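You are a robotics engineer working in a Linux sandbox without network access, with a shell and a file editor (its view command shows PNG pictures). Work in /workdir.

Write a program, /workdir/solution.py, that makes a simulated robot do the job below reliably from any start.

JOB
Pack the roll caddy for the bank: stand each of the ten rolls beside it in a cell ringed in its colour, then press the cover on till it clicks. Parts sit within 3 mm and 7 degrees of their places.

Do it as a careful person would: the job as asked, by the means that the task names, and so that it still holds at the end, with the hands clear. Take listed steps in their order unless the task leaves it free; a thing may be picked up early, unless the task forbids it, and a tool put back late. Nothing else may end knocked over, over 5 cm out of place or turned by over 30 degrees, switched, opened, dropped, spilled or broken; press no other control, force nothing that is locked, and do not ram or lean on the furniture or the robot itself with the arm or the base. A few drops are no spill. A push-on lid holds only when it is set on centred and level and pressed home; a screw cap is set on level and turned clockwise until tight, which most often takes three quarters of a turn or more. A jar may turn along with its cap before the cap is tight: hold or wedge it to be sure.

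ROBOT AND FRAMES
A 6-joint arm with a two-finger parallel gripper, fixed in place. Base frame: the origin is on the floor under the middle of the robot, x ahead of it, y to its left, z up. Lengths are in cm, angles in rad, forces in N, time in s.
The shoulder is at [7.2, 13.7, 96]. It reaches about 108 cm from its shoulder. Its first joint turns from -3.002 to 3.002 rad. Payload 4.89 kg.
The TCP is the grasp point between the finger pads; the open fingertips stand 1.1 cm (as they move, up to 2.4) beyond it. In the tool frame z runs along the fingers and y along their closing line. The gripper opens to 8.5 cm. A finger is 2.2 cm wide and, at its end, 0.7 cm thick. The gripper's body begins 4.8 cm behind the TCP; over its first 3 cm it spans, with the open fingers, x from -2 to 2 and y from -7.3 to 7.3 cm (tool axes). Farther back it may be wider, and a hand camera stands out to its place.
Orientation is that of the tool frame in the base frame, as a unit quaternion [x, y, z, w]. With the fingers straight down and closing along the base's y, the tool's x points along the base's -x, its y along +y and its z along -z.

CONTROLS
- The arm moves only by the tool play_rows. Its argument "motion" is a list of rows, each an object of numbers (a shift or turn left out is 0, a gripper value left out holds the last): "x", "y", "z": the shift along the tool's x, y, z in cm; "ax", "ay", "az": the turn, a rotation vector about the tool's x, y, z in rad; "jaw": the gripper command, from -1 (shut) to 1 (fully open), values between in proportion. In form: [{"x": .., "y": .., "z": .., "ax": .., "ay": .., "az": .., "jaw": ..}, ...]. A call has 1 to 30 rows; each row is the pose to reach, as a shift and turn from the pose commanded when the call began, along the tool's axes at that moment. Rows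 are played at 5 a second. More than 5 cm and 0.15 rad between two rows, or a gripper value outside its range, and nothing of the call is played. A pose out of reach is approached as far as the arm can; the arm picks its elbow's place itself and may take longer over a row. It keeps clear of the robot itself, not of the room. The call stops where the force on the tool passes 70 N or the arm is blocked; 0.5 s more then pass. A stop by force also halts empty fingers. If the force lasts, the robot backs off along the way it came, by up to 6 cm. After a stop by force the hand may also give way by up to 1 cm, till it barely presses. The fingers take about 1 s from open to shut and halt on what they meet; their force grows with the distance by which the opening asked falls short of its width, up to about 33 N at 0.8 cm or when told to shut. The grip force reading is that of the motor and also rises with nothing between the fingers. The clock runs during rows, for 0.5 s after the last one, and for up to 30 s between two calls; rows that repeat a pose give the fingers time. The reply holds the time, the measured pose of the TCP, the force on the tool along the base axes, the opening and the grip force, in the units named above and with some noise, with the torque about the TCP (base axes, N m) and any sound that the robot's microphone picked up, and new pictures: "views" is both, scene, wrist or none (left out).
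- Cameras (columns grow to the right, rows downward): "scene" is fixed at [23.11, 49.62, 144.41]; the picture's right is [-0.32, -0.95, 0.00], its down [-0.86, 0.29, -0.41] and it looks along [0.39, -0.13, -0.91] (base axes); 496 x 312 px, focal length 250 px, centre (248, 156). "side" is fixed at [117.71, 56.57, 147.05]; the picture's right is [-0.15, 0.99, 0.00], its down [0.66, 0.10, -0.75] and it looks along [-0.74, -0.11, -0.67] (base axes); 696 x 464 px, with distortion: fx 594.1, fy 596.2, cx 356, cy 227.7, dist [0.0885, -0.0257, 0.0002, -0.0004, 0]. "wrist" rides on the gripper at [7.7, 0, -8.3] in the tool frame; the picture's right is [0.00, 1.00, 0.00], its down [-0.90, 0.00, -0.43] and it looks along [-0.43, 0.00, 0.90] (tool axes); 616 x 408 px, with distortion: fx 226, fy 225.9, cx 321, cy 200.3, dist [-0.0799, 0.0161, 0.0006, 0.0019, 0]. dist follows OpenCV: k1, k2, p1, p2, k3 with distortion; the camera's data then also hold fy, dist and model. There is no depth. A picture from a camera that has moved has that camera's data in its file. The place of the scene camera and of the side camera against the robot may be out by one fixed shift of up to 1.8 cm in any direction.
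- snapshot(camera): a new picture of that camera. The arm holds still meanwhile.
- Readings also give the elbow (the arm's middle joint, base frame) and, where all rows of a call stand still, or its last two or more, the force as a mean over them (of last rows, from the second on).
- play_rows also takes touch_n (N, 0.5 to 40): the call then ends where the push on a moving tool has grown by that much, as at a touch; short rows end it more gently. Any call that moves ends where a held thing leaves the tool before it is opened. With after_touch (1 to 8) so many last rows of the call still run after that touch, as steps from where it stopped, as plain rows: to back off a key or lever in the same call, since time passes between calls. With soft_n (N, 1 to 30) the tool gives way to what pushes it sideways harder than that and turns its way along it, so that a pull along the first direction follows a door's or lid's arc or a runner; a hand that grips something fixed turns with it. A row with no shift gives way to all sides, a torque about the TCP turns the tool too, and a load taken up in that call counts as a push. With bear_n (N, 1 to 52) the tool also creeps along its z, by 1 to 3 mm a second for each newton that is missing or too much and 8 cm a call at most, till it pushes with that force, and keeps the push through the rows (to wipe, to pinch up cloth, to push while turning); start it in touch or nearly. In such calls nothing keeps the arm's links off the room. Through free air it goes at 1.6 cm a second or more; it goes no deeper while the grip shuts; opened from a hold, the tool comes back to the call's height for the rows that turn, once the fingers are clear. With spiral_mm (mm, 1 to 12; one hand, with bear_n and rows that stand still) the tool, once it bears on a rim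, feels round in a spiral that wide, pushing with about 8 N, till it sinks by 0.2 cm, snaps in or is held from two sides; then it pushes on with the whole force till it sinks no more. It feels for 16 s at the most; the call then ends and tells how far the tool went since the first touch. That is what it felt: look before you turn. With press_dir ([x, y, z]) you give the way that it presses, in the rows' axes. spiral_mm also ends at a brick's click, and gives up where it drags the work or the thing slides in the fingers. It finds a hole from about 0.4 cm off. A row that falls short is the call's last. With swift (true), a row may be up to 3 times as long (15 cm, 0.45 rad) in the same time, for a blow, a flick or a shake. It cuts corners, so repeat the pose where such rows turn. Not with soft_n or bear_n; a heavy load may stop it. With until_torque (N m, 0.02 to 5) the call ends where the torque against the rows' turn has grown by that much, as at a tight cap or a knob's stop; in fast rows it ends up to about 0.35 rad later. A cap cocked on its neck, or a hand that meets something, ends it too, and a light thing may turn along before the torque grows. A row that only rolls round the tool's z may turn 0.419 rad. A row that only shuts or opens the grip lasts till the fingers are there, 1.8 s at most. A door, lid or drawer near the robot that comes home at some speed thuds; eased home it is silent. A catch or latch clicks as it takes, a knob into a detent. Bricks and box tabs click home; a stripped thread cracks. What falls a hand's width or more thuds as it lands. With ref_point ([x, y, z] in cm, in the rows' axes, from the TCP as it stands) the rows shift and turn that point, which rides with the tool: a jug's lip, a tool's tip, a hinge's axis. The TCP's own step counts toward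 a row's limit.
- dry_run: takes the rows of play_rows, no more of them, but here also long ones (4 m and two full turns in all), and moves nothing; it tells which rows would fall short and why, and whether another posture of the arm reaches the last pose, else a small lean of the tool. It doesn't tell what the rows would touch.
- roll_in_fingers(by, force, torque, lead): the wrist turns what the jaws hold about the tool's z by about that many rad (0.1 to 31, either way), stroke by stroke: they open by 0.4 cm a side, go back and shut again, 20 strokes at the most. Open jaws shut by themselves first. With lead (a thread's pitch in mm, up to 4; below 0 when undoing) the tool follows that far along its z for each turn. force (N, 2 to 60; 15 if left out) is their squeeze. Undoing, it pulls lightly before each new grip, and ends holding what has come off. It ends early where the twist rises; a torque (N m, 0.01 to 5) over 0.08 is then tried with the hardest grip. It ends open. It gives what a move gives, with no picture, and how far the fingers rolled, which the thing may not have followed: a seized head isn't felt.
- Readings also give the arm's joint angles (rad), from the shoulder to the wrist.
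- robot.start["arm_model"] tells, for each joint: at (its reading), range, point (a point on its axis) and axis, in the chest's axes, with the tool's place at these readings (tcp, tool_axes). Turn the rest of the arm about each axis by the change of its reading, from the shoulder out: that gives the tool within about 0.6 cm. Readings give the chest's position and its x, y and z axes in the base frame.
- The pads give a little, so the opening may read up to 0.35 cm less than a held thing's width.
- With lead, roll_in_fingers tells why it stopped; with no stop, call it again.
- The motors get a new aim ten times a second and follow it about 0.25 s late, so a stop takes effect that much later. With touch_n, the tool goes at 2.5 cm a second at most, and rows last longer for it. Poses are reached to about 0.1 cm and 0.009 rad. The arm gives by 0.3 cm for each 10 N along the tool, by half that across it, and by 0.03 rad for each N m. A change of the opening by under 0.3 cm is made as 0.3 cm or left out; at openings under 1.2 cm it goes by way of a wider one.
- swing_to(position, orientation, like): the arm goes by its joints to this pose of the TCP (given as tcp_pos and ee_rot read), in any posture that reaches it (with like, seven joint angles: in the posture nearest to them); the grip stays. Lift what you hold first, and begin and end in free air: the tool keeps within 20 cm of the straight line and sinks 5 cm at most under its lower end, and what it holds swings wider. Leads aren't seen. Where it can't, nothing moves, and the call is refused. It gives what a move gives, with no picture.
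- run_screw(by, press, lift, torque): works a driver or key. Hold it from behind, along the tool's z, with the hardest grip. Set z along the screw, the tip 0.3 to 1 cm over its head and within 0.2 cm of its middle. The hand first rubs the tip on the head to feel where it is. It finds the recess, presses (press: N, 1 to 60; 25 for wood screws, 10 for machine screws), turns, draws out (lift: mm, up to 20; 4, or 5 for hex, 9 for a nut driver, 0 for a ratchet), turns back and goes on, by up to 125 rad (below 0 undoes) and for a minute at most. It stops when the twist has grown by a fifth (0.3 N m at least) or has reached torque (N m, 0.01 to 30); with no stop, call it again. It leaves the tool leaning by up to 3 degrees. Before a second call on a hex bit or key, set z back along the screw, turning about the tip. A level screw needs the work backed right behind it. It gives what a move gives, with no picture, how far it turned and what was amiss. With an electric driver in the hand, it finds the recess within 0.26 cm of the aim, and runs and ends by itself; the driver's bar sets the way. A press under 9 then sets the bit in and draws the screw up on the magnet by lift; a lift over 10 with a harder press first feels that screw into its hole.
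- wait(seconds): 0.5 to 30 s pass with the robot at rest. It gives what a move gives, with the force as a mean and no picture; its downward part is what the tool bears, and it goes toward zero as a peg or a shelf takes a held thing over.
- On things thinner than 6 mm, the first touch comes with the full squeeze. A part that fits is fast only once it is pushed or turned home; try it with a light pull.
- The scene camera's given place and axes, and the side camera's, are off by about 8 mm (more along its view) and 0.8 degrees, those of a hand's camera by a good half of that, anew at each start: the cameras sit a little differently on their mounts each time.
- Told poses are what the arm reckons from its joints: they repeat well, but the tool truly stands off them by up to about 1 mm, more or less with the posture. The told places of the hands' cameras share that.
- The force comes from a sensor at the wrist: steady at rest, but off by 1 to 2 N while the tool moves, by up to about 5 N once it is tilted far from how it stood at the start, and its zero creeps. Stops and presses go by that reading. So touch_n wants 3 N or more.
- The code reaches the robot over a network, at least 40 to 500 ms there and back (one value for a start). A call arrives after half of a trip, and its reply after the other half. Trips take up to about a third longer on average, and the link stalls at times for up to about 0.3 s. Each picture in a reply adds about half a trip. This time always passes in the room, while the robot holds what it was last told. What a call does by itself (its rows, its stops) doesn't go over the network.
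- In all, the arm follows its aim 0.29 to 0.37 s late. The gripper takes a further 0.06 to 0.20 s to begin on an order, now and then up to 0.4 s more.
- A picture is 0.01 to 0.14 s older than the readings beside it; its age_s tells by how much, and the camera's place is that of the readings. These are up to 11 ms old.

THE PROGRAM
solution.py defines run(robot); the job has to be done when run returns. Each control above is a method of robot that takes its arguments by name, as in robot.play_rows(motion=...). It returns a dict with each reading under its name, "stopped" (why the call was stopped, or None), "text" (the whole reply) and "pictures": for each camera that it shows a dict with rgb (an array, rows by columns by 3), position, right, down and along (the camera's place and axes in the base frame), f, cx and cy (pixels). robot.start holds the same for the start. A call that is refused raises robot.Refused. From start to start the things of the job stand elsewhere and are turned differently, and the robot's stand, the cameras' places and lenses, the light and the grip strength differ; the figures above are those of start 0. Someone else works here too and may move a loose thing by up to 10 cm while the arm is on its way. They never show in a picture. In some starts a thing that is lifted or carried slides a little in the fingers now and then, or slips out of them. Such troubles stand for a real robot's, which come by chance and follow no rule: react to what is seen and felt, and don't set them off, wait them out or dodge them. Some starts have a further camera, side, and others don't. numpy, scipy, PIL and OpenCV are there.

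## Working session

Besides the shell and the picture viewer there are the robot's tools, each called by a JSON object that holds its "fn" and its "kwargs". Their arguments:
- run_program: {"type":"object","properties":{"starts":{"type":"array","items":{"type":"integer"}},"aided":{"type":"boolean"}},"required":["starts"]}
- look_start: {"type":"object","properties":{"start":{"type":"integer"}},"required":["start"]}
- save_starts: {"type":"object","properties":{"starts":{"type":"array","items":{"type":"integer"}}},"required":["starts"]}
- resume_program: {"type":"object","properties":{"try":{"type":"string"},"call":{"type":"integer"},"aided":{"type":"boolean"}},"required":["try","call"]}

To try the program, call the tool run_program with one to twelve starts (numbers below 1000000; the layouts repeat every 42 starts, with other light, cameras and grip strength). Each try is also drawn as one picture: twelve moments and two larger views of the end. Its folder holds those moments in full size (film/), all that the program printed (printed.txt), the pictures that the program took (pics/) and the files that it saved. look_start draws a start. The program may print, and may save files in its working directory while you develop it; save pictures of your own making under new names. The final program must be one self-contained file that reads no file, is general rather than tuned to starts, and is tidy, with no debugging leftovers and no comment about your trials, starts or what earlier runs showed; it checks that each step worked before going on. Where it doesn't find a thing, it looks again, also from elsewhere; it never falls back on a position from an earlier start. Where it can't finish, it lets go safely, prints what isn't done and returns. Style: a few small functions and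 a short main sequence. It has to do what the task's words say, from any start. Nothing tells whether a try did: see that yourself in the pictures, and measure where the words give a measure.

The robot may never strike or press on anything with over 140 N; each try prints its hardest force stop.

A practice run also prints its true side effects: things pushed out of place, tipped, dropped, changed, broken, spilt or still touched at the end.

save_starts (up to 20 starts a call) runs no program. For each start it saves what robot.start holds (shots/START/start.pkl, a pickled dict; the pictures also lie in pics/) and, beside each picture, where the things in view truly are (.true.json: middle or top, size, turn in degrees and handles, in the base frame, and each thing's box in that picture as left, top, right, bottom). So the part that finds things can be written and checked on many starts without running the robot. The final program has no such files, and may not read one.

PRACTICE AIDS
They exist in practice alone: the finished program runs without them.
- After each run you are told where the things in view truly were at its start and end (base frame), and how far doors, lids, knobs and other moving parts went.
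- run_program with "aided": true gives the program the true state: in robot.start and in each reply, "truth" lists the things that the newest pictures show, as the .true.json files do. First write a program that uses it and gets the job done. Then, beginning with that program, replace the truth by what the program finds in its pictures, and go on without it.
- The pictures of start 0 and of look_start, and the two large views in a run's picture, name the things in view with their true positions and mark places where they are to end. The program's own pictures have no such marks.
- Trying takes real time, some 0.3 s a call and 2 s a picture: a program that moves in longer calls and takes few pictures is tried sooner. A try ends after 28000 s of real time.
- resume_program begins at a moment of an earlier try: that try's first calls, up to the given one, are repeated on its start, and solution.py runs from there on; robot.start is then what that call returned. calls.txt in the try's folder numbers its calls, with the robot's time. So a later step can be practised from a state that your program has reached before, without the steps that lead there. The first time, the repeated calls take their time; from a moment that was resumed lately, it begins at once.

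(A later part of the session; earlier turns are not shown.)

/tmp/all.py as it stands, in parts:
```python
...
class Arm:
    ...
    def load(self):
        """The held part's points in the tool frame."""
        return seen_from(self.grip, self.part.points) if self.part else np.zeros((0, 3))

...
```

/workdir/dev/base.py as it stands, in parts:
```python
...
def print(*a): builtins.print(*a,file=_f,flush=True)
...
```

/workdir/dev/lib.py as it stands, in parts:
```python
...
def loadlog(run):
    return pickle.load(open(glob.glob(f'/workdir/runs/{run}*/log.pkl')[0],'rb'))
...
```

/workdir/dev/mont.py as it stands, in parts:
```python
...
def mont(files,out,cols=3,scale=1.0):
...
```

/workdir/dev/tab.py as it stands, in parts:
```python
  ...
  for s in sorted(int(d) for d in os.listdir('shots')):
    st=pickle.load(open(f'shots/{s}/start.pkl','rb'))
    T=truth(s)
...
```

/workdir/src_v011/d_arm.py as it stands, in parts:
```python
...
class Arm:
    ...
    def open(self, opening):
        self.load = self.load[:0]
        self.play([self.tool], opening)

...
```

```bash
cd /workdir && cat src/e_job.py; cat build.sh dev/debug.py dev/lib.py
```

```text
# ---------------------------------------------------------------- finding the things

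def find_caddy(arm):
    """Find the caddy and learn from it how the hand camera sits; look round the room if it is not where it seemed."""
    def sightings():
        yield [View(picture) for picture in arm.robot.start['pictures'].values()]
        for heading in np.radians([45, 0, 90, -45]):
            yield [arm.look_at(80 * level(heading) + USUAL_TABLE * UP, 45, heading + np.pi, 0.5)]

    middle, headings = (35, 0, USUAL_TABLE + CADDY_HEIGHT), np.radians(range(0, 360, 6))
    for views in sightings():
        score, caddy = max((spot_caddy(view, middle, 110, headings, 0.4) for view in views), key=lambda found: found[0])
        if score > 0.4:
            inward = bearing(caddy[:3, 3]) + np.pi
            views = [arm.look_at(caddy[:3, 3], distance, inward + turn, slant)
                     for distance, turn, slant in ((23, -2.2, -0.1), (24, -1.2, 0.2), (28, 0, 0.7), (24, 1.3, 0.3))]
            try:
                arm.mount, caddy = calibrate(views, caddy)
            except Trouble:
                continue
            arm.table, arm.skyline = table_height(caddy), table_height(caddy) + HANDLE_TOP
            return caddy
    raise Trouble('the caddy was not found')


def overviews(arm, caddy, turn, slant):
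    """Three pictures that cover the table on both sides of the caddy."""
    inward = bearing(caddy[:3, 3]) + np.pi
    middle = caddy[:3, 3] + 6 * level(inward)
    return [arm.look_at(middle + side * level(inward + np.pi / 2), 32, inward + turn, slant) for side in (16, -6, -26)]


def refind_caddy(views, known):
    headings = bearing(known.caddy[:3, 0]) + np.radians(range(-45, 46, 3))
    guesses = [known.caddy] + [spot_caddy(view, known.caddy[:3, 3], 28, headings)[1] for view in views[1::3]]
    return best_fit(views, caddy_outline, guesses, on_table(0.3, 0.02), hiding=list(map(roll_points, known.seated)))


def find_cover(views, caddy, last):
    """The cover on the table, or else wherever it has come to rest."""
    foot = caddy[:3, 3] - CADDY_HEIGHT * UP
    guesses = [spot_cover(views, foot, 38)[1]] + ([] if last is None else [last, closed_cover(caddy)])
    found = best_fit(views, cover_outline, guesses, on_table(0.3, 0.04))
    if found.support > 0.55:
        return found
    guesses += [spot_cover(views, foot + height * UP, 30)[1] for height in (1.5, 3, 4.5, 6)]
    askew = best_fit(views, cover_outline, guesses, (0.3, 0.3, 0.5, 0.08, 0.08, 0.04))
    return askew if askew.support > found.support + 0.15 else found


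def rolls_in_cells(views, caddy, colour):
    """The rolls of this colour that stand in cells of their own colour, and those in other cells."""
    seats = np.array([seat(caddy, cell, colour) for cell in CELLS])
    likeness = roll_likeness(views, colour, seats[:, :3, 3], seats[:, :3, 2], sunk=True)
    note('sunk', colour, np.round(likeness, 2))
    own = np.array([cell.colour == colour for cell in CELLS])
    return ([Roll(colour, place) for place in seats[chosen]]
            for chosen in (own & (likeness > 0.15), ~own & (likeness > 0.35)))


def loose_rolls(views, caddy, colour, count, thorough):
    """The likeliest places of so many rolls: on the table or, in a thorough search, also propped up or on a thing."""
    floor = grid(48, 48, 0.3).reshape(-1, 3)
    floor = floor[np.linalg.norm(floor, axis=1) < 48] + caddy[:3, 3] - CADDY_HEIGHT * UP
    table = floor[(abs(seen_from(caddy, floor)[:, :2]) > CADDY_BASE).any(1)]
    guesses = [standing_guesses(views, colour, table), lying_guesses(views, colour, table + REST_HEIGHT / 2 * UP, [0])]
    if thorough:
        slopes = np.radians([0, 12, 24, 36, 48, 60])
        guesses += [standing_guesses(views, colour, floor + height * UP) for height in (CADDY_HEIGHT, SHELL_TOP)]
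        guesses += [lying_guesses(views, colour, floor[::2] + height * UP, slopes)
                    for height in (REST_HEIGHT, 2.4, CADDY_HEIGHT, SHELL_TOP)]
    fits = [fit(views, roll_outline(colour), roll.pose, roll_doubt(roll, 0.2))
            for roll in spot_rolls(views, colour, guesses)]
    note('found', colour, [(float(roll_likeness(views, colour, f.pose[None, :3, 3], f.pose[None, :3, 2])[0]), f.support, Roll(colour, f.pose)) for f in fits])
    fits.sort(key=lambda found: -found.support)
    return [Roll(colour, found.pose) for found in fits[:count] if found.support > 0.52]


def roll_doubt(roll, height):
    """The spread for fitting a roll: one that lies may also be higher or lower, and one that slopes may slope more."""
    slope = 0.06 * (0.05 < abs(roll.pose[2, 2]) < 0.99)
    return on_table(0.2, 0) if stands(roll) else (0.2, 0.2, height, slope, slope, 0.04)


def find_rolls(views, caddy, thorough):
    loose, seated = [], []
    for colour in KINDS:
        home, found = rolls_in_cells(views, caddy, colour)
        wanted = sum(cell.colour == colour for cell in CELLS) - len(home)
        others = []
        for deep in (False, True)[:1 + thorough]:
            if len(found + others) < wanted:
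                others = loose_rolls(views, caddy, colour, wanted - len(found), deep)
        loose, seated = loose + found + others, seated + home
    return loose, seated


def survey(arm, known, rounds):
    """Look over the table at least so many times, and again from elsewhere while something is not accounted for."""
    views, scene = [], None
    for done, (turn, slant) in enumerate(((0, 0.6), (0.9, 0.35), (-0.9, 0.35)), 1):
        views += overviews(arm, known.caddy, turn, slant)
        if done < rounds:
            continue
        caddy = refind_caddy(views, known)
        cover = find_cover(views, caddy.pose, known.cover)
        note('caddy', caddy)
        note('cover', cover)
        if caddy.support > 0.45 and cover.support > 0.4:
            scene = known._replace(caddy=caddy.pose, cover=cover.pose)
            if not (packed(known) and covered(scene)):
                loose, seated = find_rolls(views, caddy.pose, done > 1)
                spots = known.spots or [roll.pose[:3, 3] for roll in loose if stands(roll)]
                scene = scene._replace(loose=loose, seated=seated, spots=spots)
            if len(scene.loose + scene.seated) >= len(CELLS):
                break
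        note('INCOMPLETE', scene and (len(scene.loose), len(scene.seated)))
    if scene is None:
        raise Trouble('the caddy or its cover is not clear in the pictures')
    arm.skyline = obstacles(scene)[:, 2].max()
    return scene


def packed(scene):
    return len(scene.seated) == len(CELLS)


def covered(scene):
    return np.linalg.norm(scene.cover[:2, 3] - scene.caddy[:2, 3]) < SHELL[1]


# ---------------------------------------------------------------- handling

# What the hand needs to know of a roll or the cover.
Part = namedtuple('Part', 'name outline points width')
COVER = Part('cover', cover_outline, cover_points(np.eye(4)), 2 * HANDLE[0])


def roll_part(colour):
    return Part(colour + ' roll', roll_outline(colour), roll_points(Roll(colour, np.eye(4))), 2 * KINDS[colour].radius)


def take(arm, scene, part, plan, doubt):
    """Check the part's place from close by and grip it."""
    arm.travel(plan.thing @ plan.grip, part.width + TAKING_GAP)
    found = fit([arm.look()], part.outline, plan.thing, doubt)
    note('take', part.name, found, plan.thing)
    scene.snags.append(plan.thing @ plan.grip)
    if found.support < 0.5:
        raise Trouble(f'the {part.name} is not where it was seen')
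    goal = found.pose @ plan.grip
    arm.travel(goal)
    if arm.lower(goal) > 0.35:
        raise Trouble(f'the fingers met something over the {part.name}')
    arm.play([arm.tool], 0)
    note('gripped', arm.state['opening'], arm.state['grasp_force'], arm.state['contact_force'])
    if not -0.4 < arm.state['opening'] - part.width < 0.25:
        arm.release()
        raise Trouble(f'the fingers missed the {part.name}')
    scene.snags.pop()
    arm.part, arm.grip = part, plan.grip @ pose(seen_from(goal, arm.tool[:3, 3]) * (1, 0, 1))


def seen_grip(arm, view):
    """The grip that the picture shows, which differs if the part has slid or swung between the pads."""
    outline, held, pads = arm.part.outline, arm.tool @ np.linalg.inv(arm.grip), arm.tool @ pose((0, 0, 1.6))
    steady = fit([view], outline, held, (0.04, 0.04, 0.04, 0.004, 0.004, 0.004), pads)
    swung = [pads @ pose(turn=(0, angle, 0)) @ np.linalg.inv(pads) @ held for angle in np.linspace(-0.6, 0.6, 13)]
    fits = [fit([view], outline, guess, (0.4, 0.04, 0.4, 0.004, 0.05, 0.004), pads) for guess in swung]
    fits = [found for found in fits if arm.part is COVER or np.hypot(*seen_from(found.pose, view.eye)[:2]) > 3]
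    slid = max(fits + [steady], key=lambda found: found.support)
    note('grip', arm.part.name, steady, slid, held)
    note(*(('SLID', np.round(seen_from(arm.tool, slid.pose[:3, 3]) - seen_from(arm.tool, held[:3, 3]), 2), float(np.arccos(min(1, slid.pose[:3, 2] @ held[:3, 2])))) if slid.support > steady.support + 0.2 else ('steady',)))
    return np.linalg.inv((slid if slid.support > steady.support + 0.2 else steady).pose) @ arm.tool


def line_up(arm, scene, places, but):
    """Hover over the best of these places at the caddy; return the tool's goal as seen from there."""
    opening = arm.part.width + RELEASE_GAP
    for _ in range(3):
        put = best_frame(scene, places, arm.grip, opening, but)
        if put.thing is None:
            break
        arm.travel(put.thing @ arm.grip)
        view = arm.look()
        arm.grip = seen_grip(arm, view)
        if best_frame(scene, put.thing[None], arm.grip, opening, but).score < put.score - 0.5:
            continue
        hiding = list(map(roll_points, scene.seated)) + ([] if arm.part is COVER else [placed(arm.tool, arm.load)])
        caddy = fit([view], caddy_outline, scene.caddy, (0.2, 0.2, 0.08, 0.002, 0.002, 0.01), hiding=hiding)
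        note('lineup', caddy, scene.caddy)
        if caddy.support < 0.55:
            raise Trouble('the caddy is not where it was seen')
        seen = caddy.pose @ np.linalg.inv(scene.caddy) @ put.thing
        return pose(seen[:3, 3], UP * bearing(seen[:3, 0])) @ arm.grip
    raise Trouble(f'there is no room to set the {arm.part.name} in place')


def slide_in(arm, goal, depth):
    """Lower the load by its last `depth` into place, feeling for the way in if it lands on the edge."""
    arm.travel(goal)
    gap = arm.lower(raised(goal, depth + 0.6)) + depth + 0.6
    for _ in range(2):
        if depth / 2 < gap < depth + 0.9:
            gap = arm.lower(raised(goal, -0.3), 0.2) - 0.3
            note('lowered', np.round(arm.tool[:3, 3] - goal[:3, 3], 2), arm.state['contact_force'])
    if depth / 2 < gap < depth + 1.5:
        arm.bear(6, spiral_mm=4)
        note('SPIRAL', np.round(arm.tool[:3, 3] - goal[:3, 3], 2), arm.state['contact_force'], arm.state['stopped'])
    return arm.tool[2, 3] - goal[2, 3] < depth / 2


def set_down(arm, place):
    goal = place @ arm.grip
    arm.travel(goal)
    if arm.lower(raised(goal, 0.6)) < 0.3:
        arm.lower(raised(goal, -1.0), 0.15)
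    arm.release()


def let_go(arm):
    """Put down whatever is still held, right where it is."""
    if arm.part:
        arm.lower(raised(arm.tool, arm.table - lowest(arm.tool, arm.load) - 0.5), 0.2)
        arm.release()


def pack_roll(arm, scene, roll, plan):
    take(arm, scene, roll_part(roll.colour), plan, roll_doubt(roll, 0.1))
    try:
        for _ in range(3):
            if slide_in(arm, line_up(arm, scene, free_seats(scene, roll.colour), roll), CELL_DEPTH):
                arm.release()
                return
        raise Trouble(f'the {roll.colour} roll does not go into its cell')
    finally:
        if arm.part:
            set_down(arm, plan.thing)


def handle_next_roll(arm, scene):
    """Pack one roll, the standing and short ones first; if none can be stood up from where it lies, move one."""
    rolls = sorted(scene.loose, key=lambda roll: (not stands(roll), KINDS[roll.colour].length))
    for roll in rolls:
        plan = plan_packing(scene, roll)
        if plan.thing is not None:
            return pack_roll(arm, scene, roll, plan)
    for roll in itertools.filterfalse(stands, rolls):
        plan, rest = plan_moving(scene, roll)
        if plan.thing is not None:
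            take(arm, scene, roll_part(roll.colour), plan, roll_doubt(roll, 0.1))
            return set_down(arm, rest)
    scene.snags.clear()
    raise Trouble('no roll was found that the hand can take')


def press_home(arm):
    """Press ever harder till there is a click, then ease off; tell whether there was one."""
    for force in (27, 35, 43):
        arm.bear(force)
        note('press', force, arm.tool[:3, 3], arm.state['contact_force'], arm.clicked)
        if arm.clicked:
            break
    arm.bear(2)
    return arm.clicked


def fit_cover(arm, scene):
    plan = plan_covering(scene)
    if plan.thing is None:
        scene.snags.clear()
        raise Trouble('the hand cannot get at the cover')
    take(arm, scene, COVER, plan, on_table(0.2, 0.02))
    try:
        for _ in range(4):
            goal = line_up(arm, scene, closed_cover(scene.caddy) @ SPINS[::18], scene.cover)
            if slide_in(arm, goal, LEDGE_DEPTH) and press_home(arm):
                arm.release()
                return
        raise Trouble('the cover does not click on')
    finally:
        if arm.part:
            set_down(arm, plan.thing)


def closed(arm, scene):
    """Whether the cover has clicked and is seen in its place."""
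    gap = seen_from(closed_cover(scene.caddy), scene.cover[:3, 3])
    note('closed', np.round(gap, 2), scene.cover[2, :3].round(3))
    return arm.clicked and np.linalg.norm(gap) < 0.6


def pack_caddy(arm):
    """Take one step after each look over the table, till the job is seen done or gets no further."""
    scene, most, idle = Scene(find_caddy(arm), None, [], [], [], []), 0, 0
    while idle < PATIENCE:
        idle += 1
        try:
            let_go(arm)
            scene = survey(arm, scene, min(idle // 2, 3))
            if len(scene.seated) > most:
                most, idle = len(scene.seated), 0
            if not packed(scene):
                handle_next_roll(arm, scene)
            elif not closed(arm, scene):
                fit_cover(arm, scene)
            else:
                return
        except Trouble as trouble:
            print(f'Looking again: {trouble}.')
            note('TROUBLE', trouble)
    raise Trouble(f'{len(scene.seated)} of {len(CELLS)} rolls were seen in their cells, and the cover not closed')


def run(robot):
    arm = Arm(robot)
    try:
        pack_caddy(arm)
        print('The caddy is packed and its cover has clicked on.')
    except Trouble as trouble:
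        print(f'Not done: {trouble}.')
        with contextlib.suppress(Trouble):
            let_go(arm)
            arm.travel(raised(arm.tool, 5))
#!/bin/bash
cd /workdir
for f in src/*.py; do cat $f; echo; echo; done > /tmp/all.py
if [ "$1" = final ]; then python dev/strip.py /tmp/all.py > solution.py; else (cat /tmp/all.py dev/debug.py; echo "DROP, CARRY_DROP = ${1:-0}, ${2:-0}") > solution.py; fi
python -m py_compile solution.py && wc -l solution.py


# ---- development only
import pickle, time
_out = open('out.txt', 'w'); _log = []; _now = {'truth': [], 'arm': None, 'all': {}}
np.set_printoptions(suppress=True, linewidth=250)
def _err(T, name=None):
    c = T[:3, 3].copy(); best = None
    for t in _now['truth'] or []:
        if name and name not in t['name']: continue
        p = np.array(t['centre'], float)
        if t['name'] == 'roll caddy': p[2] += 1.8
        if t['name'] == 'caddy cover': c = placed(T, (0, 0, 4.6))
        d = c - p; c = T[:3, 3].copy()
        if best is None or np.linalg.norm(d) < np.linalg.norm(best): best = d
    return '' if best is None else 'e' + str(np.round(best, 2))
def _fmt(a):
    if isinstance(a, Fit): return 'S%.2f%s' % (a.support, _fmt(a.pose))
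    if isinstance(a, Roll): return ('|' if stands(a) else '-') + _fmt(a.pose)
    if isinstance(a, np.ndarray) and a.shape == (4, 4): return str(np.round(a[:3, 3], 2)) + _err(a)
    if isinstance(a, (list, tuple)): return '(' + ' '.join(map(_fmt, a)) + ')'
    if isinstance(a, (float, np.floating)): return '%.2f' % a
    return str(a)
def note(*a):
    _out.write('%.0f v%d c%d ' % (_now['arm'].state['clock'], len(_log) - 1, _now.get('calls', 0)) + ' '.join(map(_fmt, a)) + '\n'); _out.flush()
    if _log: _log[-1]['notes'].append(a if a[0] != 'TROUBLE' else (a[0], str(a[1])))
def _plain(a):
    if isinstance(a, Fit): return ('Fit', a.pose, a.support)
    if isinstance(a, (list, tuple)): return [_plain(x) for x in a]
    return a
class _Robot:
    def __init__(s, r): s.r = r; s.start = r.start; s.Refused = r.Refused
    def play_rows(s, **k):
        _now['calls'] = _now.get('calls', 0) + 1
        a = _now['arm']; _now['held'] = _now.get('held', 0) + 1 if a.part else 0
        if _now['held'] == 1 and _rng.random() < DROP or _now['held'] == 2 and _rng.random() < CARRY_DROP:
            n = int(_rng.integers(3, 6)) if _now['held'] == 1 else int(_rng.integers(1, len(k['motion']) + 1))
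            rows = k['motion'][:n]; rows = rows + [dict(rows[-1], jaw=min(1, a.state['opening'] / 4.25 - 0.6))] * 3
            r = dict(s.r.play_rows(motion=rows)); r['stopped'] = 'INJECTED the held thing left the tool'; _now['held'] = 9
        else: r = s.r.play_rows(**k)
        extra = [l for l in r['text'].split('\n') if l.startswith('heard')]
        if extra or (r['stopped'] and 'changed by as much' not in r['stopped']): note('REPLY', r['stopped'], extra, r['tcp_pos'], r['opening'])
        return r
    def snapshot(s, **k):
        _now['calls'] = _now.get('calls', 0) + 1
        r = s.r.snapshot(**k); a = _now['arm']; _now['truth'] = r.get('truth')
        _log.append(dict(pic=r['pictures'][k['camera']], truth=r.get('truth'), mount=a.mount, load=a.load, grip=a.grip, notes=[],
                         state={n: a.state[n] for n in ('tcp_pos', 'ee_rot', 'opening', 'clock', 'joint angles')}))
        return r
_run, _init = run, Arm.__init__
def _new(self, robot): _init(self, robot); _now['arm'] = self
Arm.__init__ = _new
def run(robot):
    global _rng
    t0 = time.time(); _rng = np.random.default_rng(int(robot.start['pictures']['wrist']['rgb'].sum()))
    try: _run(_Robot(robot))
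    finally:
        note('END', time.time() - t0)
        for e in _log: e['notes'] = _plain(e['notes'])
        pickle.dump(_log, open('log.pkl', 'wb'))
import sys,pickle,time,glob,os; sys.path.insert(0,'/workdir/dev')
for _f in sorted(glob.glob('/workdir/src/*.py')): exec(compile(open(_f).read(),_f,'exec'))
from mont import mont
def note(*a): pass
np.set_printoptions(suppress=True,linewidth=200)
def mkview(r,l,mount=np.eye(4)):
    v=View(r['pictures']['wrist']); v.pose=v.told@mount
    v.tool=pose(l['tcp_pos'],Rotation.from_quat(l['ee_rot']).as_rotvec())
    v.free=v.without([placed(v.tool,list(itertools.product(*b))) for b in hand_boxes(l['opening'])[:9]]); v.truth=r.get('truth'); return v
def tpose(t):
    if 'coin roll' in t['name']:
        return pose(t['centre'],turn_onto(UP,level(np.radians(t['yaw']+90)) if t['tilt']>45 else UP))
    return pose(np.r_[t['centre'][:2],t['foot_top_z'][t['name']=='roll caddy']],UP*np.radians(t['yaw']))
def draw(v,items,S=2,gain=1.):
    im=cv2.resize(np.clip(v.rgb*gain*(.6+.4*v.free[...,None]),0,255).astype(np.uint8)[...,::-1],None,fx=S,fy=S,interpolation=cv2.INTER_CUBIC)
    for o,T in items:
        for p in v.project(placed(T,o(seen_from(T,v.eye))[:,:3])): cv2.circle(im,(int((p[0]+.5)*S),int((p[1]+.5)*S)),1,(255,255,0),-1)
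    return im
def dyaw(A,B): return (np.degrees(bearing(A[:3,0])-bearing(B[:3,0]))+90)%180-90
def loadlog(run):
    return pickle.load(open(glob.glob(f'/workdir/runs/{run}*/log.pkl')[0],'rb'))
def logview(e):
    return mkview({'pictures':{'wrist':e['pic']},'truth':e['truth']},e['state'],e['mount'])
def crop(im,x0,y0,x1,y1,S): return im[y0*S:y1*S,x0*S:x1*S]
class Fake:
    def __init__(s,T): s.T=T; s.start=s.st(); s.n=0; s.path=[]
    def st(s): return dict(tcp_pos=s.T[:3,3].round(2),ee_rot=Rotation.from_matrix(s.T[:3,:3]).as_quat().round(3),opening=2,stopped=None,text='')
    def play_rows(s,motion,**k):
        P=[np.eye(4)]+[pose([r[a] for a in 'xyz'],[r['a'+a] for a in 'xyz']) for r in motion]
        d=[np.linalg.norm(a[:3,3]-b[:3,3]) for a,b in zip(P,P[1:])]; t=[Rotation.from_matrix(a[:3,:3].T@b[:3,:3]).magnitude() for a,b in zip(P,P[1:])]
        s.worst=np.maximum(getattr(s,'worst',0),[max(d),max(t)]); s.path+=[s.T@p for p in P[1:]]
        if getattr(s,'talk',0): print(len(motion),k,round(max(d),2),round(max(t),3))
        s.T=s.T@P[-1]; return s.st()
```

```bash
cd /workdir && ls runs | tail -40; ls shots | head -60; cat /tmp/v.py dev/t8.py dev/t9.py dev/col2.py dev/sum.py; cat dev/mont.py
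```

```text
010_start0
010_start2
010_start3
010_start4
010_start6
010_start9
011_start13
011_start14
011_start15
011_start16
011_start17
011_start18
011_start19
011_start20
011_start21
011_start41
012_start22
012_start23
012_start24
012_start25
012_start26
012_start27
013_start28
013_start29
013_start30
013_start31
013_start32
013_start33
014_start131
014_start133
014_start134
014_start136
014_start137
014_start160
014_start161
014_start162
014_start163
014_start164
014_start165
014_start166
0
1
10
11
12
13
14
15
16
17
18
19
2
20
21
22
23
24
25
26
27
28
29
3
30
31
32
33
34
35
36
37
38
39
4
40
41
42
43
44
45
5
6
7
8
84
85
9
import sys; sys.path.insert(0,'/workdir/dev')
from lib import *
L=loadlog(sys.argv[1]); idx=[int(a) for a in sys.argv[2:]]
ims=[draw(logview(L[i]),[],1) for i in idx]
rows=[np.hstack((ims[i:i+3]+[ims[0]*0]*2)[:3]) for i in range(0,len(ims),3)]
cv2.imwrite('/tmp/v.png',np.vstack(rows))
# replay surveys of a run with the current code
from lib import *
import lib
for run in sys.argv[1:]:
    L=loadlog(run); o=[]
    for i,e in enumerate(L):
        N=[n for n in e['notes'] if n[0]=='caddy']
        if not N or i>30: continue
        views=[logview(x) for x in L[i-2:i+1]]; C=N[0][1][1]; t0=time.time()
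        rec=[]; lib.note=lambda *a: rec.append(a)
        loose,seated=find_rolls(views,C,False); t1=time.time()
        F=[x for a in rec if a[0]=='found' for x in a[2]]
        o.append('v%d %d+%d lk%.2f su%.2f/%.2f %.0fs'%(i,len(loose),len(seated),min(x[0] for x in F if x[1]>.52),min(x[1] for x in F if x[1]>.52),max([0]+[x[1] for x in F if x[1]<=.52]),t1-t0))
    print(run,' | '.join(o),flush=True)
# replay surveys of aided runs with the current code and compare with the truth
from lib import *
import lib
def surveys(L):
    for i,e in enumerate(L):
        N=[n for n in e['notes'] if n[0]=='caddy']
        if N:
            j=i
            while j>4 and not any(n[0] in('take','grip','TROUBLE') for n in L[j-1]['notes']) and i-j<8: j-=1
            j=i+1-(i+1-j)//3*3
            yield j,i,N[0][1][1]
def truths(E):
    T={}
    for e in E:
        for t in e['truth'] or []:
            if 'coin roll' in t['name']: T[t['name'].split()[0],tuple(np.round(t['centre']))]=t
    return list(T.values())
if __name__=='__main__':
  for d in sorted(sum([glob.glob(f'/workdir/runs/{a}*') for a in sys.argv[1:]],[])):
    L=pickle.load(open(d+'/log.pkl','rb')); seen=set(); n=0; worst=0
    for j,i,C in surveys(L):
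        T=truths(L[j:i+1]); key=(tuple(sorted((t['name'],tuple(np.round(t['centre']))) for t in T if t['tilt']%180>3 and t['name'][0]!='b' or abs(t['centre'][2]-77.5)>.15 and t['name'][0]=='b' and t['tilt']%180>3 and t['tilt']<170)),i-j>2)
        if key in seen: continue
        seen.add(key); n+=1
        views=[logview(x) for x in L[j:i+1]]; t0=time.time()
        loose,seated=find_rolls(views,C,i-j>2); R=loose+seated; worst=max(worst,time.time()-t0)
        near=lambda r,t: t['name'].startswith(r.colour) and np.linalg.norm(r.pose[:3,3]-t['centre'])<.7
        miss=[(t['name'][:3],t['centre'],t['tilt']) for t in T if not any(near(r,t) for r in R)]
        false=[(r.colour,r.pose[:3,3].round(1).tolist()) for r in R if not any(near(r,t) for t in T)]
        if miss or false: print('  ',d[-11:],f'v{j}-{i}','MISS',miss,'FALSE',false,flush=True)
    print(d[-11:],n,'surveys','%.0fs'%worst,flush=True)
from lib import *
import collections
D=collections.defaultdict(list); rng=np.random.default_rng(0)
for d in sorted(glob.glob('/workdir/runs/01[023]_*')):
    L=pickle.load(open(d+'/log.pkl','rb'))
    for e in L[4:110:2]:
        if len(e['load']): continue
        v=logview(e); hsv=cv2.cvtColor(v.rgb/255,cv2.COLOR_RGB2HSV); hsv[...,0]=(hsv[...,0]+60)%360-60
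        for t in e['truth'] or []:
            if 'coin roll' in t['name'] and t['centre'][2]>70 and (t['tilt']<3 or t['tilt']>177 or abs(t['tilt']-90)<2):
                c=t['name'].split()[0]; r,l=KINDS[c][:2]; ly=abs(t['tilt']-90)<2
                ax=level(np.radians(t['yaw']+90)) if ly else UP; C=np.array(t['centre'])
                side=np.cross(ax,unit(v.eye-C))
                if np.linalg.norm(side)<.4: continue
                side=unit(side); fr=np.cross(side,ax)
                for key,hs in ((c,(.39,-.39) if ly else (.39,)),('label',(0,.1))):
                    P=v.project(np.array([C+h*l*ax+r*(np.cos(a)*fr+np.sin(a)*side) for h in hs for a in (-.5,0,.5)]))
                    if sample(v.free,P).min()>.9: D[key,ly].append(sample(hsv,P,cv2.INTER_NEAREST))
                if not ly and C[2]<80 or ly and C[2]<77.3:
                    P=v.project(np.r_[C[:2],76]+4*level(rng.uniform(0,7,4)))
                    if sample(v.free,P).min()>.9: D['table',0].append(sample(hsv,P,cv2.INTER_NEAREST))
D={k:np.vstack(x) for k,x in D.items()}; pickle.dump(D,open('/tmp/col2.pkl','wb'))
im=np.full((420,420*4,3),255,np.uint8)
for k,x in D.items(): print(k,len(x),*[np.percentile(x[:,i],[10,25,50,75,90]).round(2) for i in range(3)])
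for j,c in enumerate(KINDS):
    h=KINDS[c].hues
    for k,colr in ((('table',0),(150,150,150)),(('label',False),(0,200,200)),(('label',True),(0,200,200)),((c,False),(255,0,0)),((c,True),(0,0,255))):
        x=D.get(k,np.zeros((0,3))); x=x[(x[:,0]>h[0]-4)&(x[:,0]<h[1]+(12 if c=='orange' else 4))]
        for p in x[rng.permutation(len(x))[:1500]]: cv2.circle(im,(int(j*420+10+p[2]*400),int(410-p[1]*400)),1,colr,-1)
    for g in range(0,11): cv2.line(im,(j*420+10,410-g*40),(j*420+410,410-g*40),(220,220,220)); cv2.line(im,(j*420+10+g*40,10),(j*420+10+g*40,410),(220,220,220))
cv2.imwrite('/tmp/v.png',im)
import sys,glob,re
for d in sorted(glob.glob(f'/workdir/runs/{sys.argv[1]}*')):
    L=open(d+'/out.txt').read().split('\n'); g=lambda k:[l for l in L if f' {k} ' in l]
    print('==',d.split('/')[-1],'takes',len(g('take')),'spirals',len(g('SPIRAL')),'snap' if g('snap)') else 'NO SNAP',L[-2][:40])
    for l in L:
        if re.search(sys.argv[2] if len(sys.argv)>2 else ' (TROUBLE|INCOMPLETE|closed) ',l) and 'it sank' not in l.split('SPIRAL')[0] and 'None (heard: snap)' not in l: print('  ',l.split('stopped in row 6: it sank')[0][:200])
import sys,cv2,numpy as np
def mont(files,out,cols=3,scale=1.0):
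    ims=[cv2.imread(f) if isinstance(f,str) else f for f in files]
    h=max(i.shape[0] for i in ims);w=max(i.shape[1] for i in ims)
    rows=(len(ims)+cols-1)//cols
    M=np.zeros((rows*h,cols*w,3),np.uint8)
    for k,i in enumerate(ims):
        M[k//cols*h:k//cols*h+i.shape[0],k%cols*w:k%cols*w+i.shape[1]]=i
    if scale!=1: M=cv2.resize(M,None,fx=scale,fy=scale,interpolation=cv2.INTER_CUBIC if scale>1 else cv2.INTER_AREA)
    cv2.imwrite(out,M)
if __name__=='__main__':
    mont(sys.argv[4:],sys.argv[1],int(sys.argv[2]),float(sys.argv[3]))
```

{"fn": "save_starts", "kwargs": {"starts": [163,161,160,100,101,102,103,104,105,106,107,108,109,110,111,112,113,114,115,116]}}

```text
shots/163: start.pkl, pics/000_scene.true.json, pics/000_wrist.true.json, pics/000_side.true.json
shots/161: start.pkl, pics/000_scene.true.json, pics/000_wrist.true.json, pics/000_side.true.json
shots/160: start.pkl, pics/000_scene.true.json, pics/000_wrist.true.json, pics/000_side.true.json
shots/100: start.pkl, pics/000_scene.true.json, pics/000_wrist.true.json, pics/000_side.true.json
shots/101: start.pkl, pics/000_scene.true.json, pics/000_wrist.true.json, pics/000_side.true.json
shots/102: start.pkl, pics/000_scene.true.json, pics/000_wrist.true.json, pics/000_side.true.json
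shots/103: start.pkl, pics/000_scene.true.json, pics/000_wrist.true.json, pics/000_side.true.json
shots/104: start.pkl, pics/000_scene.true.json, pics/000_wrist.true.json, pics/000_side.true.json
shots/105: start.pkl, pics/000_scene.true.json, pics/000_wrist.true.json, pics/000_side.true.json
shots/106: start.pkl, pics/000_scene.true.json, pics/000_wrist.true.json, pics/000_side.true.json
shots/107: start.pkl, pics/000_scene.true.json, pics/000_wrist.true.json, pics/000_side.true.json
shots/108: start.pkl, pics/000_scene.true.json, pics/000_wrist.true.json, pics/000_side.true.json
shots/109: start.pkl, pics/000_scene.true.json, pics/000_wrist.true.json, pics/000_side.true.json
shots/110: start.pkl, pics/000_scene.true.json, pics/000_wrist.true.json, pics/000_side.true.json
shots/111: start.pkl, pics/000_scene.true.json, pics/000_wrist.true.json, pics/000_side.true.json
shots/112: start.pkl, pics/000_scene.true.json, pics/000_wrist.true.json, pics/000_side.true.json
shots/113: start.pkl, pics/000_scene.true.json, pics/000_wrist.true.json, pics/000_side.true.json
shots/114: start.pkl, pics/000_scene.true.json, pics/000_wrist.true.json, pics/000_side.true.json
shots/115: start.pkl, pics/000_scene.true.json, pics/000_wrist.true.json, pics/000_side.true.json
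shots/116: start.pkl, pics/000_scene.true.json, pics/000_wrist.true.json, pics/000_side.true.json
```

{"fn": "save_starts", "kwargs": {"starts": [117,118,119,120,121,122,123,124,125,126,127,128,129,130,132,135,138,139,140,141]}}

```text
shots/117: start.pkl, pics/000_scene.true.json, pics/000_wrist.true.json, pics/000_side.true.json
shots/118: start.pkl, pics/000_scene.true.json, pics/000_wrist.true.json, pics/000_side.true.json
shots/119: start.pkl, pics/000_scene.true.json, pics/000_wrist.true.json, pics/000_side.true.json
shots/120: start.pkl, pics/000_scene.true.json, pics/000_wrist.true.json, pics/000_side.true.json
shots/121: start.pkl, pics/000_scene.true.json, pics/000_wrist.true.json, pics/000_side.true.json
shots/122: start.pkl, pics/000_scene.true.json, pics/000_wrist.true.json, pics/000_side.true.json
shots/123: start.pkl, pics/000_scene.true.json, pics/000_wrist.true.json, pics/000_side.true.json
shots/124: start.pkl, pics/000_scene.true.json, pics/000_wrist.true.json, pics/000_side.true.json
shots/125: start.pkl, pics/000_scene.true.json, pics/000_wrist.true.json, pics/000_side.true.json
shots/126: start.pkl, pics/000_scene.true.json, pics/000_wrist.true.json, pics/000_side.true.json
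shots/127: start.pkl, pics/000_scene.true.json, pics/000_wrist.true.json, pics/000_side.true.json
shots/128: start.pkl, pics/000_scene.true.json, pics/000_wrist.true.json, pics/000_side.true.json
shots/129: start.pkl, pics/000_scene.true.json, pics/000_wrist.true.json, pics/000_side.true.json
shots/130: start.pkl, pics/000_scene.true.json, pics/000_wrist.true.json, pics/000_side.true.json
shots/132: start.pkl, pics/000_scene.true.json, pics/000_wrist.true.json, pics/000_side.true.json
shots/135: start.pkl, pics/000_scene.true.json, pics/000_wrist.true.json, pics/000_side.true.json
shots/138: start.pkl, pics/000_scene.true.json, pics/000_wrist.true.json, pics/000_side.true.json
shots/139: start.pkl, pics/000_scene.true.json, pics/000_wrist.true.json, pics/000_side.true.json
shots/140: start.pkl, pics/000_scene.true.json, pics/000_wrist.true.json, pics/000_side.true.json
shots/141: start.pkl, pics/000_scene.true.json, pics/000_wrist.true.json, pics/000_side.true.json
```

{"fn": "save_starts", "kwargs": {"starts": [142,143,144,145,146,147,148,149,150,151,152,153,154,155,156,157,158,159,167,168]}}

```text
shots/142: start.pkl, pics/000_scene.true.json, pics/000_wrist.true.json, pics/000_side.true.json
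shots/143: start.pkl, pics/000_scene.true.json, pics/000_wrist.true.json, pics/000_side.true.json
shots/144: start.pkl, pics/000_scene.true.json, pics/000_wrist.true.json, pics/000_side.true.json
shots/145: start.pkl, pics/000_scene.true.json, pics/000_wrist.true.json, pics/000_side.true.json
shots/146: start.pkl, pics/000_scene.true.json, pics/000_wrist.true.json, pics/000_side.true.json
shots/147: start.pkl, pics/000_scene.true.json, pics/000_wrist.true.json, pics/000_side.true.json
shots/148: start.pkl, pics/000_scene.true.json, pics/000_wrist.true.json, pics/000_side.true.json
shots/149: start.pkl, pics/000_scene.true.json, pics/000_wrist.true.json, pics/000_side.true.json
shots/150: start.pkl, pics/000_scene.true.json, pics/000_wrist.true.json, pics/000_side.true.json
shots/151: start.pkl, pics/000_scene.true.json, pics/000_wrist.true.json, pics/000_side.true.json
shots/152: start.pkl, pics/000_scene.true.json, pics/000_wrist.true.json, pics/000_side.true.json
shots/153: start.pkl, pics/000_scene.true.json, pics/000_wrist.true.json, pics/000_side.true.json
shots/154: start.pkl, pics/000_scene.true.json, pics/000_wrist.true.json, pics/000_side.true.json
shots/155: start.pkl, pics/000_scene.true.json, pics/000_wrist.true.json, pics/000_side.true.json
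shots/156: start.pkl, pics/000_scene.true.json, pics/000_wrist.true.json, pics/000_side.true.json
shots/157: start.pkl, pics/000_scene.true.json, pics/000_wrist.true.json, pics/000_side.true.json
shots/158: start.pkl, pics/000_scene.true.json, pics/000_wrist.true.json, pics/000_side.true.json
shots/159: start.pkl, pics/000_scene.true.json, pics/000_wrist.true.json, pics/000_side.true.json
shots/167: start.pkl, pics/000_scene.true.json, pics/000_wrist.true.json, pics/000_side.true.json
shots/168: start.pkl, pics/000_scene.true.json, pics/000_wrist.true.json, pics/000_side.true.json
```

{"fn": "save_starts", "kwargs": {"starts": [169,170,171,172,173,174,175,176,177,178,179,180,181,182,183,184,185,186,187,188]}}

```text
shots/169: start.pkl, pics/000_scene.true.json, pics/000_wrist.true.json, pics/000_side.true.json
shots/170: start.pkl, pics/000_scene.true.json, pics/000_wrist.true.json, pics/000_side.true.json
shots/171: start.pkl, pics/000_scene.true.json, pics/000_wrist.true.json, pics/000_side.true.json
shots/172: start.pkl, pics/000_scene.true.json, pics/000_wrist.true.json, pics/000_side.true.json
shots/173: start.pkl, pics/000_scene.true.json, pics/000_wrist.true.json, pics/000_side.true.json
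shots/174: start.pkl, pics/000_scene.true.json, pics/000_wrist.true.json, pics/000_side.true.json
shots/175: start.pkl, pics/000_scene.true.json, pics/000_wrist.true.json, pics/000_side.true.json
shots/176: start.pkl, pics/000_scene.true.json, pics/000_wrist.true.json, pics/000_side.true.json
shots/177: start.pkl, pics/000_scene.true.json, pics/000_wrist.true.json, pics/000_side.true.json
shots/178: start.pkl, pics/000_scene.true.json, pics/000_wrist.true.json, pics/000_side.true.json
shots/179: start.pkl, pics/000_scene.true.json, pics/000_wrist.true.json, pics/000_side.true.json
shots/180: start.pkl, pics/000_scene.true.json, pics/000_wrist.true.json, pics/000_side.true.json
shots/181: start.pkl, pics/000_scene.true.json, pics/000_wrist.true.json, pics/000_side.true.json
shots/182: start.pkl, pics/000_scene.true.json, pics/000_wrist.true.json, pics/000_side.true.json
shots/183: start.pkl, pics/000_scene.true.json, pics/000_wrist.true.json, pics/000_side.true.json
shots/184: start.pkl, pics/000_scene.true.json, pics/000_wrist.true.json, pics/000_side.true.json
shots/185: start.pkl, pics/000_scene.true.json, pics/000_wrist.true.json, pics/000_side.true.json
shots/186: start.pkl, pics/000_scene.true.json, pics/000_wrist.true.json, pics/000_side.true.json
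shots/187: start.pkl, pics/000_scene.true.json, pics/000_wrist.true.json, pics/000_side.true.json
shots/188: start.pkl, pics/000_scene.true.json, pics/000_wrist.true.json, pics/000_side.true.json
```

```bash
cd /workdir && cat > /tmp/cal.py <<'E'
import sys; sys.path.insert(0,'/workdir/dev')
from lib import *
ims=[]
for d in sorted(glob.glob('/workdir/runs/01[0-4]_*')):
    L=pickle.load(open(d+'/log.pkl','rb'))
    im=cv2.resize(L[5]['pic']['rgb'][...,::-1],None,fx=.42,fy=.42,interpolation=cv2.INTER_AREA)
    cv2.putText(im,d.split('/')[-1],(3,14),0,.45,(255,255,255),1); ims.append(im)
    pickle.dump(L[:13],open('/tmp/first_'+d.split('/')[-1]+'.pkl','wb'))
mont(ims,'/tmp/v.png',7)
E
python /tmp/cal.py
```

```text
(no output)
```

View /tmp/v.png

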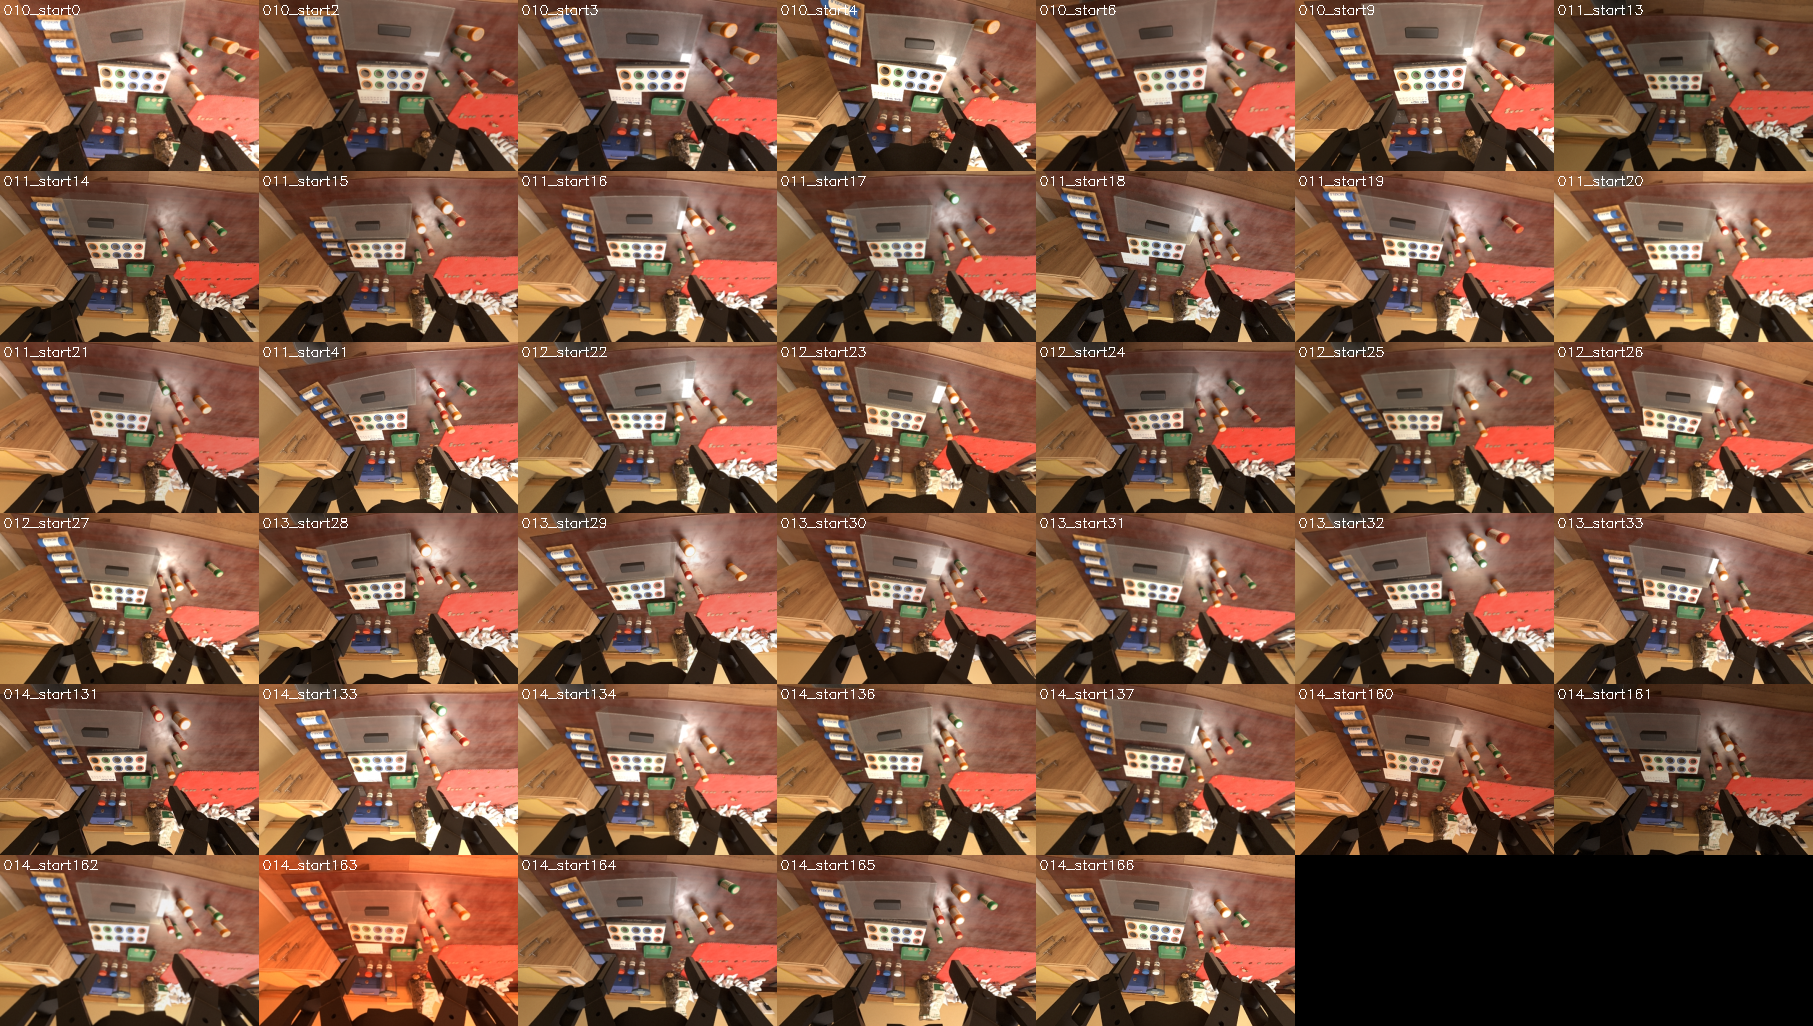

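```bash
cd /workdir && cat > /tmp/cal2.py <<'E'
import sys; sys.path.insert(0,'/workdir/dev')
from lib import *
R=[]
for d in glob.glob('/workdir/shots/*'):
    s=pickle.load(open(d+'/start.pkl','rb')); P=s['pictures']
    w=P['wrist']['rgb'].astype(float); c=P['scene']['rgb'].astype(float)
    R.append((c[...,0].mean()/c[...,2].mean(),d.split('/')[-1],c.mean((0,1)),w.mean((0,1)),P))
R.sort(key=lambda r:-r[0])
for r in R[:12]+R[-6:]: print(r[1],round(r[0],2),r[2].round(),r[3].round())
print(len(R))
ims=[]
for r in R[:8]+R[-4:]:
    for cam in ('scene','wrist'):
        im=cv2.resize(r[4][cam]['rgb'][...,::-1],(308,204),interpolation=cv2.INTER_AREA); cv2.putText(im,r[1],(3,14),0,.45,(255,255,255),1); ims.append(im)
mont(ims,'/tmp/v.png',6)
E
python /tmp/cal2.py
```

```text
5 2.29 [124.  87.  54.] [117.  78.  57.]
187 2.26 [143.  94.  63.] [129.  89.  64.]
29 2.24 [140.  93.  62.] [129.  94.  68.]
177 2.22 [125.  82.  56.] [94. 67. 47.]
185 2.22 [142. 100.  64.] [105.  70.  49.]
85 2.17 [129.  84.  59.] [119.  84.  59.]
109 2.17 [134.  85.  62.] [116.  81.  58.]
147 2.16 [154. 102.  72.] [118.  84.  58.]
101 2.15 [121.  86.  56.] [134.  96.  67.]
172 2.15 [103.  66.  48.] [111.  85.  62.]
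17 2.15 [138.  95.  64.] [90. 64. 43.]
113 2.15 [142.  94.  66.] [122.  85.  61.]
178 1.69 [162. 119.  96.] [133. 100.  83.]
104 1.66 [131.  94.  79.] [106.  65.  45.]
24 1.65 [121.  98.  73.] [100.  68.  51.]
39 1.57 [112.  91.  71.] [116.  79.  58.]
176 1.54 [97. 75. 63.] [88. 64. 50.]
30 1.28 [118. 101.  92.] [120.  82.  60.]
128
```

View /tmp/v.png

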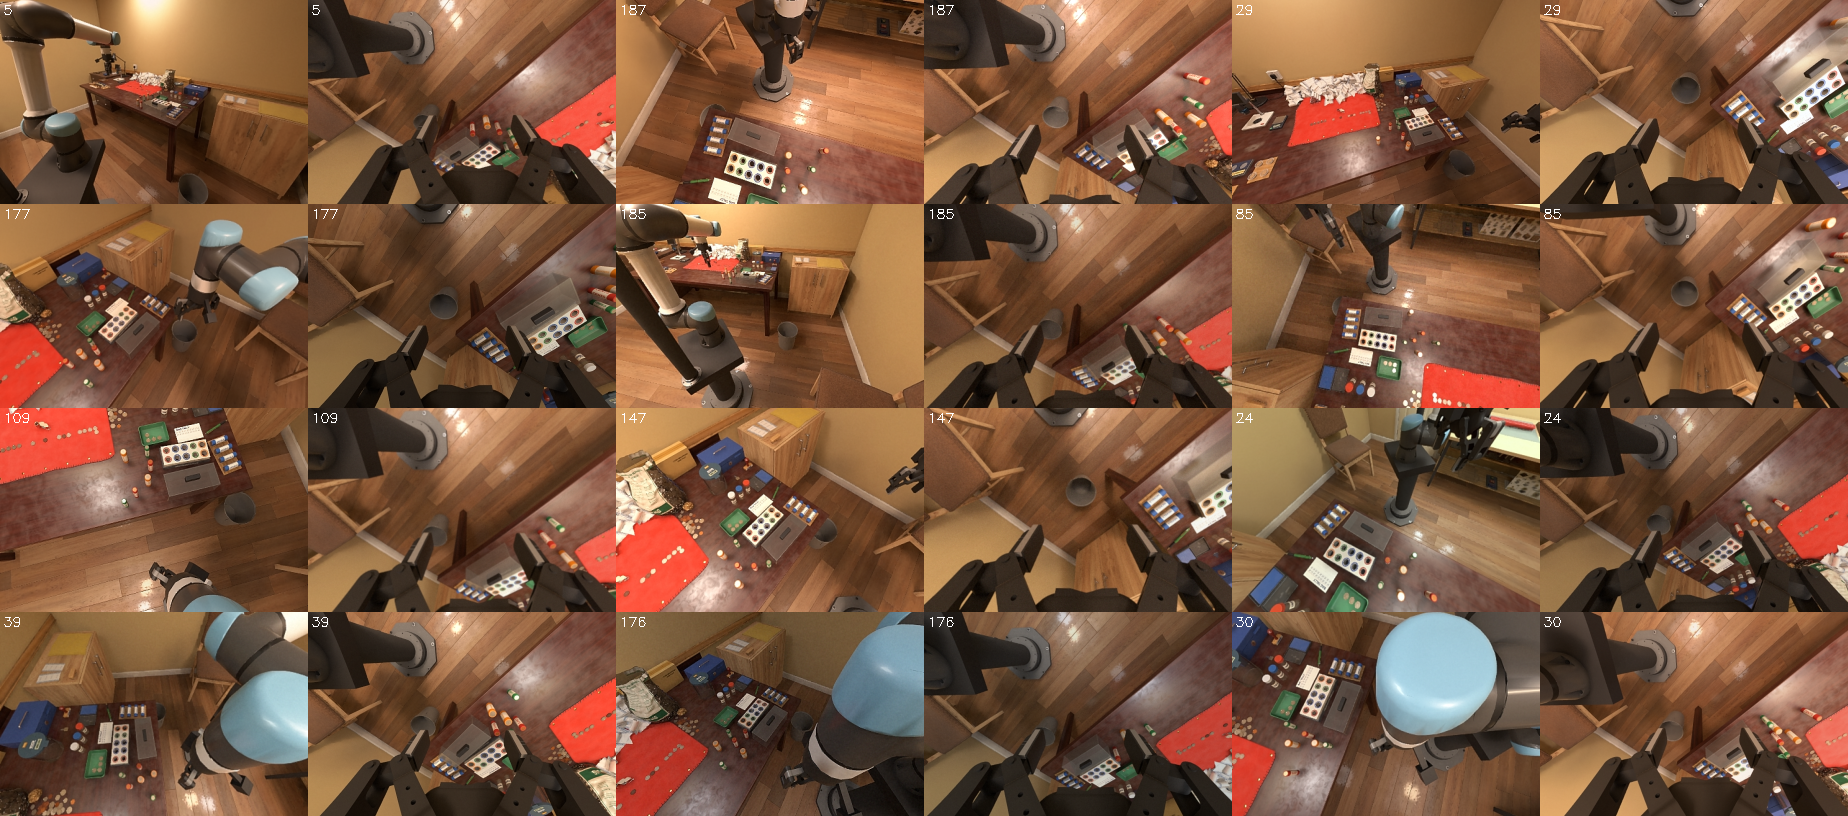

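```bash
cd /workdir && cat > /tmp/cal3.py <<'E'
import sys; sys.path.insert(0,'/workdir/dev')
from lib import *
ims=[]
for n in (163,160):
    s=pickle.load(open(f'shots/{n}/start.pkl','rb')); P=s['pictures']
    for cam in ('scene','side','wrist'):
        im=cv2.resize(P[cam]['rgb'][...,::-1],(308,204),interpolation=cv2.INTER_AREA); cv2.putText(im,f'{n} {cam}',(3,14),0,.45,(255,255,255),1); ims.append(im)
    L=loadlog(f'014_start{n}'); print(len(L),[int(e['pic']['rgb'][...,0].mean()) for e in L])
    for i in list(range(0,13))+[len(L)//2,len(L)-2]:
        im=cv2.resize(L[i]['pic']['rgb'][...,::-1],(308,204),interpolation=cv2.INTER_AREA); cv2.putText(im,f'{n} v{i}',(3,14),0,.45,(255,255,255),1); ims.append(im)
mont(ims,'/tmp/v.png',6)
E
python /tmp/cal3.py; ls runs/014_start163 runs/014_start163/film
```

```text
159 [171, 182, 186, 179, 187, 182, 190, 187, 185, 190, 187, 188, 195, 185, 200, 195, 192, 192, 177, 185, 195, 178, 187, 189, 200, 198, 186, 178, 183, 192, 182, 184, 195, 183, 191, 192, 182, 187, 199, 192, 192, 196, 182, 187, 191, 175, 179, 192, 189, 186, 198, 187, 188, 201, 192, 183, 193, 190, 191, 193, 188, 190, 204, 188, 180, 201, 189, 185, 190, 188, 193, 186, 184, 185, 199, 184, 181, 192, 189, 200, 191, 185, 176, 200, 179, 189, 190, 185, 193, 198, 183, 190, 194, 185, 192, 199, 187, 186, 190, 183, 186, 197, 173, 185, 193, 195, 189, 196, 183, 187, 199, 192, 189, 195, 194, 186, 192, 189, 187, 188, 178, 189, 193, 198, 175, 184, 175, 185, 198, 186, 190, 191, 188, 188, 194, 185, 188, 198, 185, 188, 194, 191, 189, 190, 186, 191, 192, 195, 196, 183, 194, 195, 191, 188, 185, 195, 176, 188, 193]
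86 [126, 120, 132, 113, 121, 123, 121, 128, 126, 115, 126, 123, 129, 130, 115, 123, 123, 119, 112, 122, 122, 127, 126, 122, 133, 124, 122, 112, 118, 120, 122, 121, 121, 120, 120, 119, 115, 126, 123, 140, 127, 113, 116, 131, 131, 123, 129, 124, 123, 122, 113, 134, 115, 120, 132, 112, 122, 129, 122, 115, 118, 126, 126, 131, 126, 112, 126, 127, 121, 126, 126, 131, 132, 126, 123, 122, 117, 116, 115, 119, 124, 123, 130, 125, 128, 135]
runs/014_start163:
calls.txt
film
film.png
log.pkl
out.txt
pics
printed.txt
solution.py

runs/014_start163/film:
00_0s.png
01_31s.png
02_103s.png
03_158s.png
04_236s.png
05_382s.png
06_486s.png
07_640s.png
08_766s.png
09_936s.png
10_1167s.png
11_1333s.png
```

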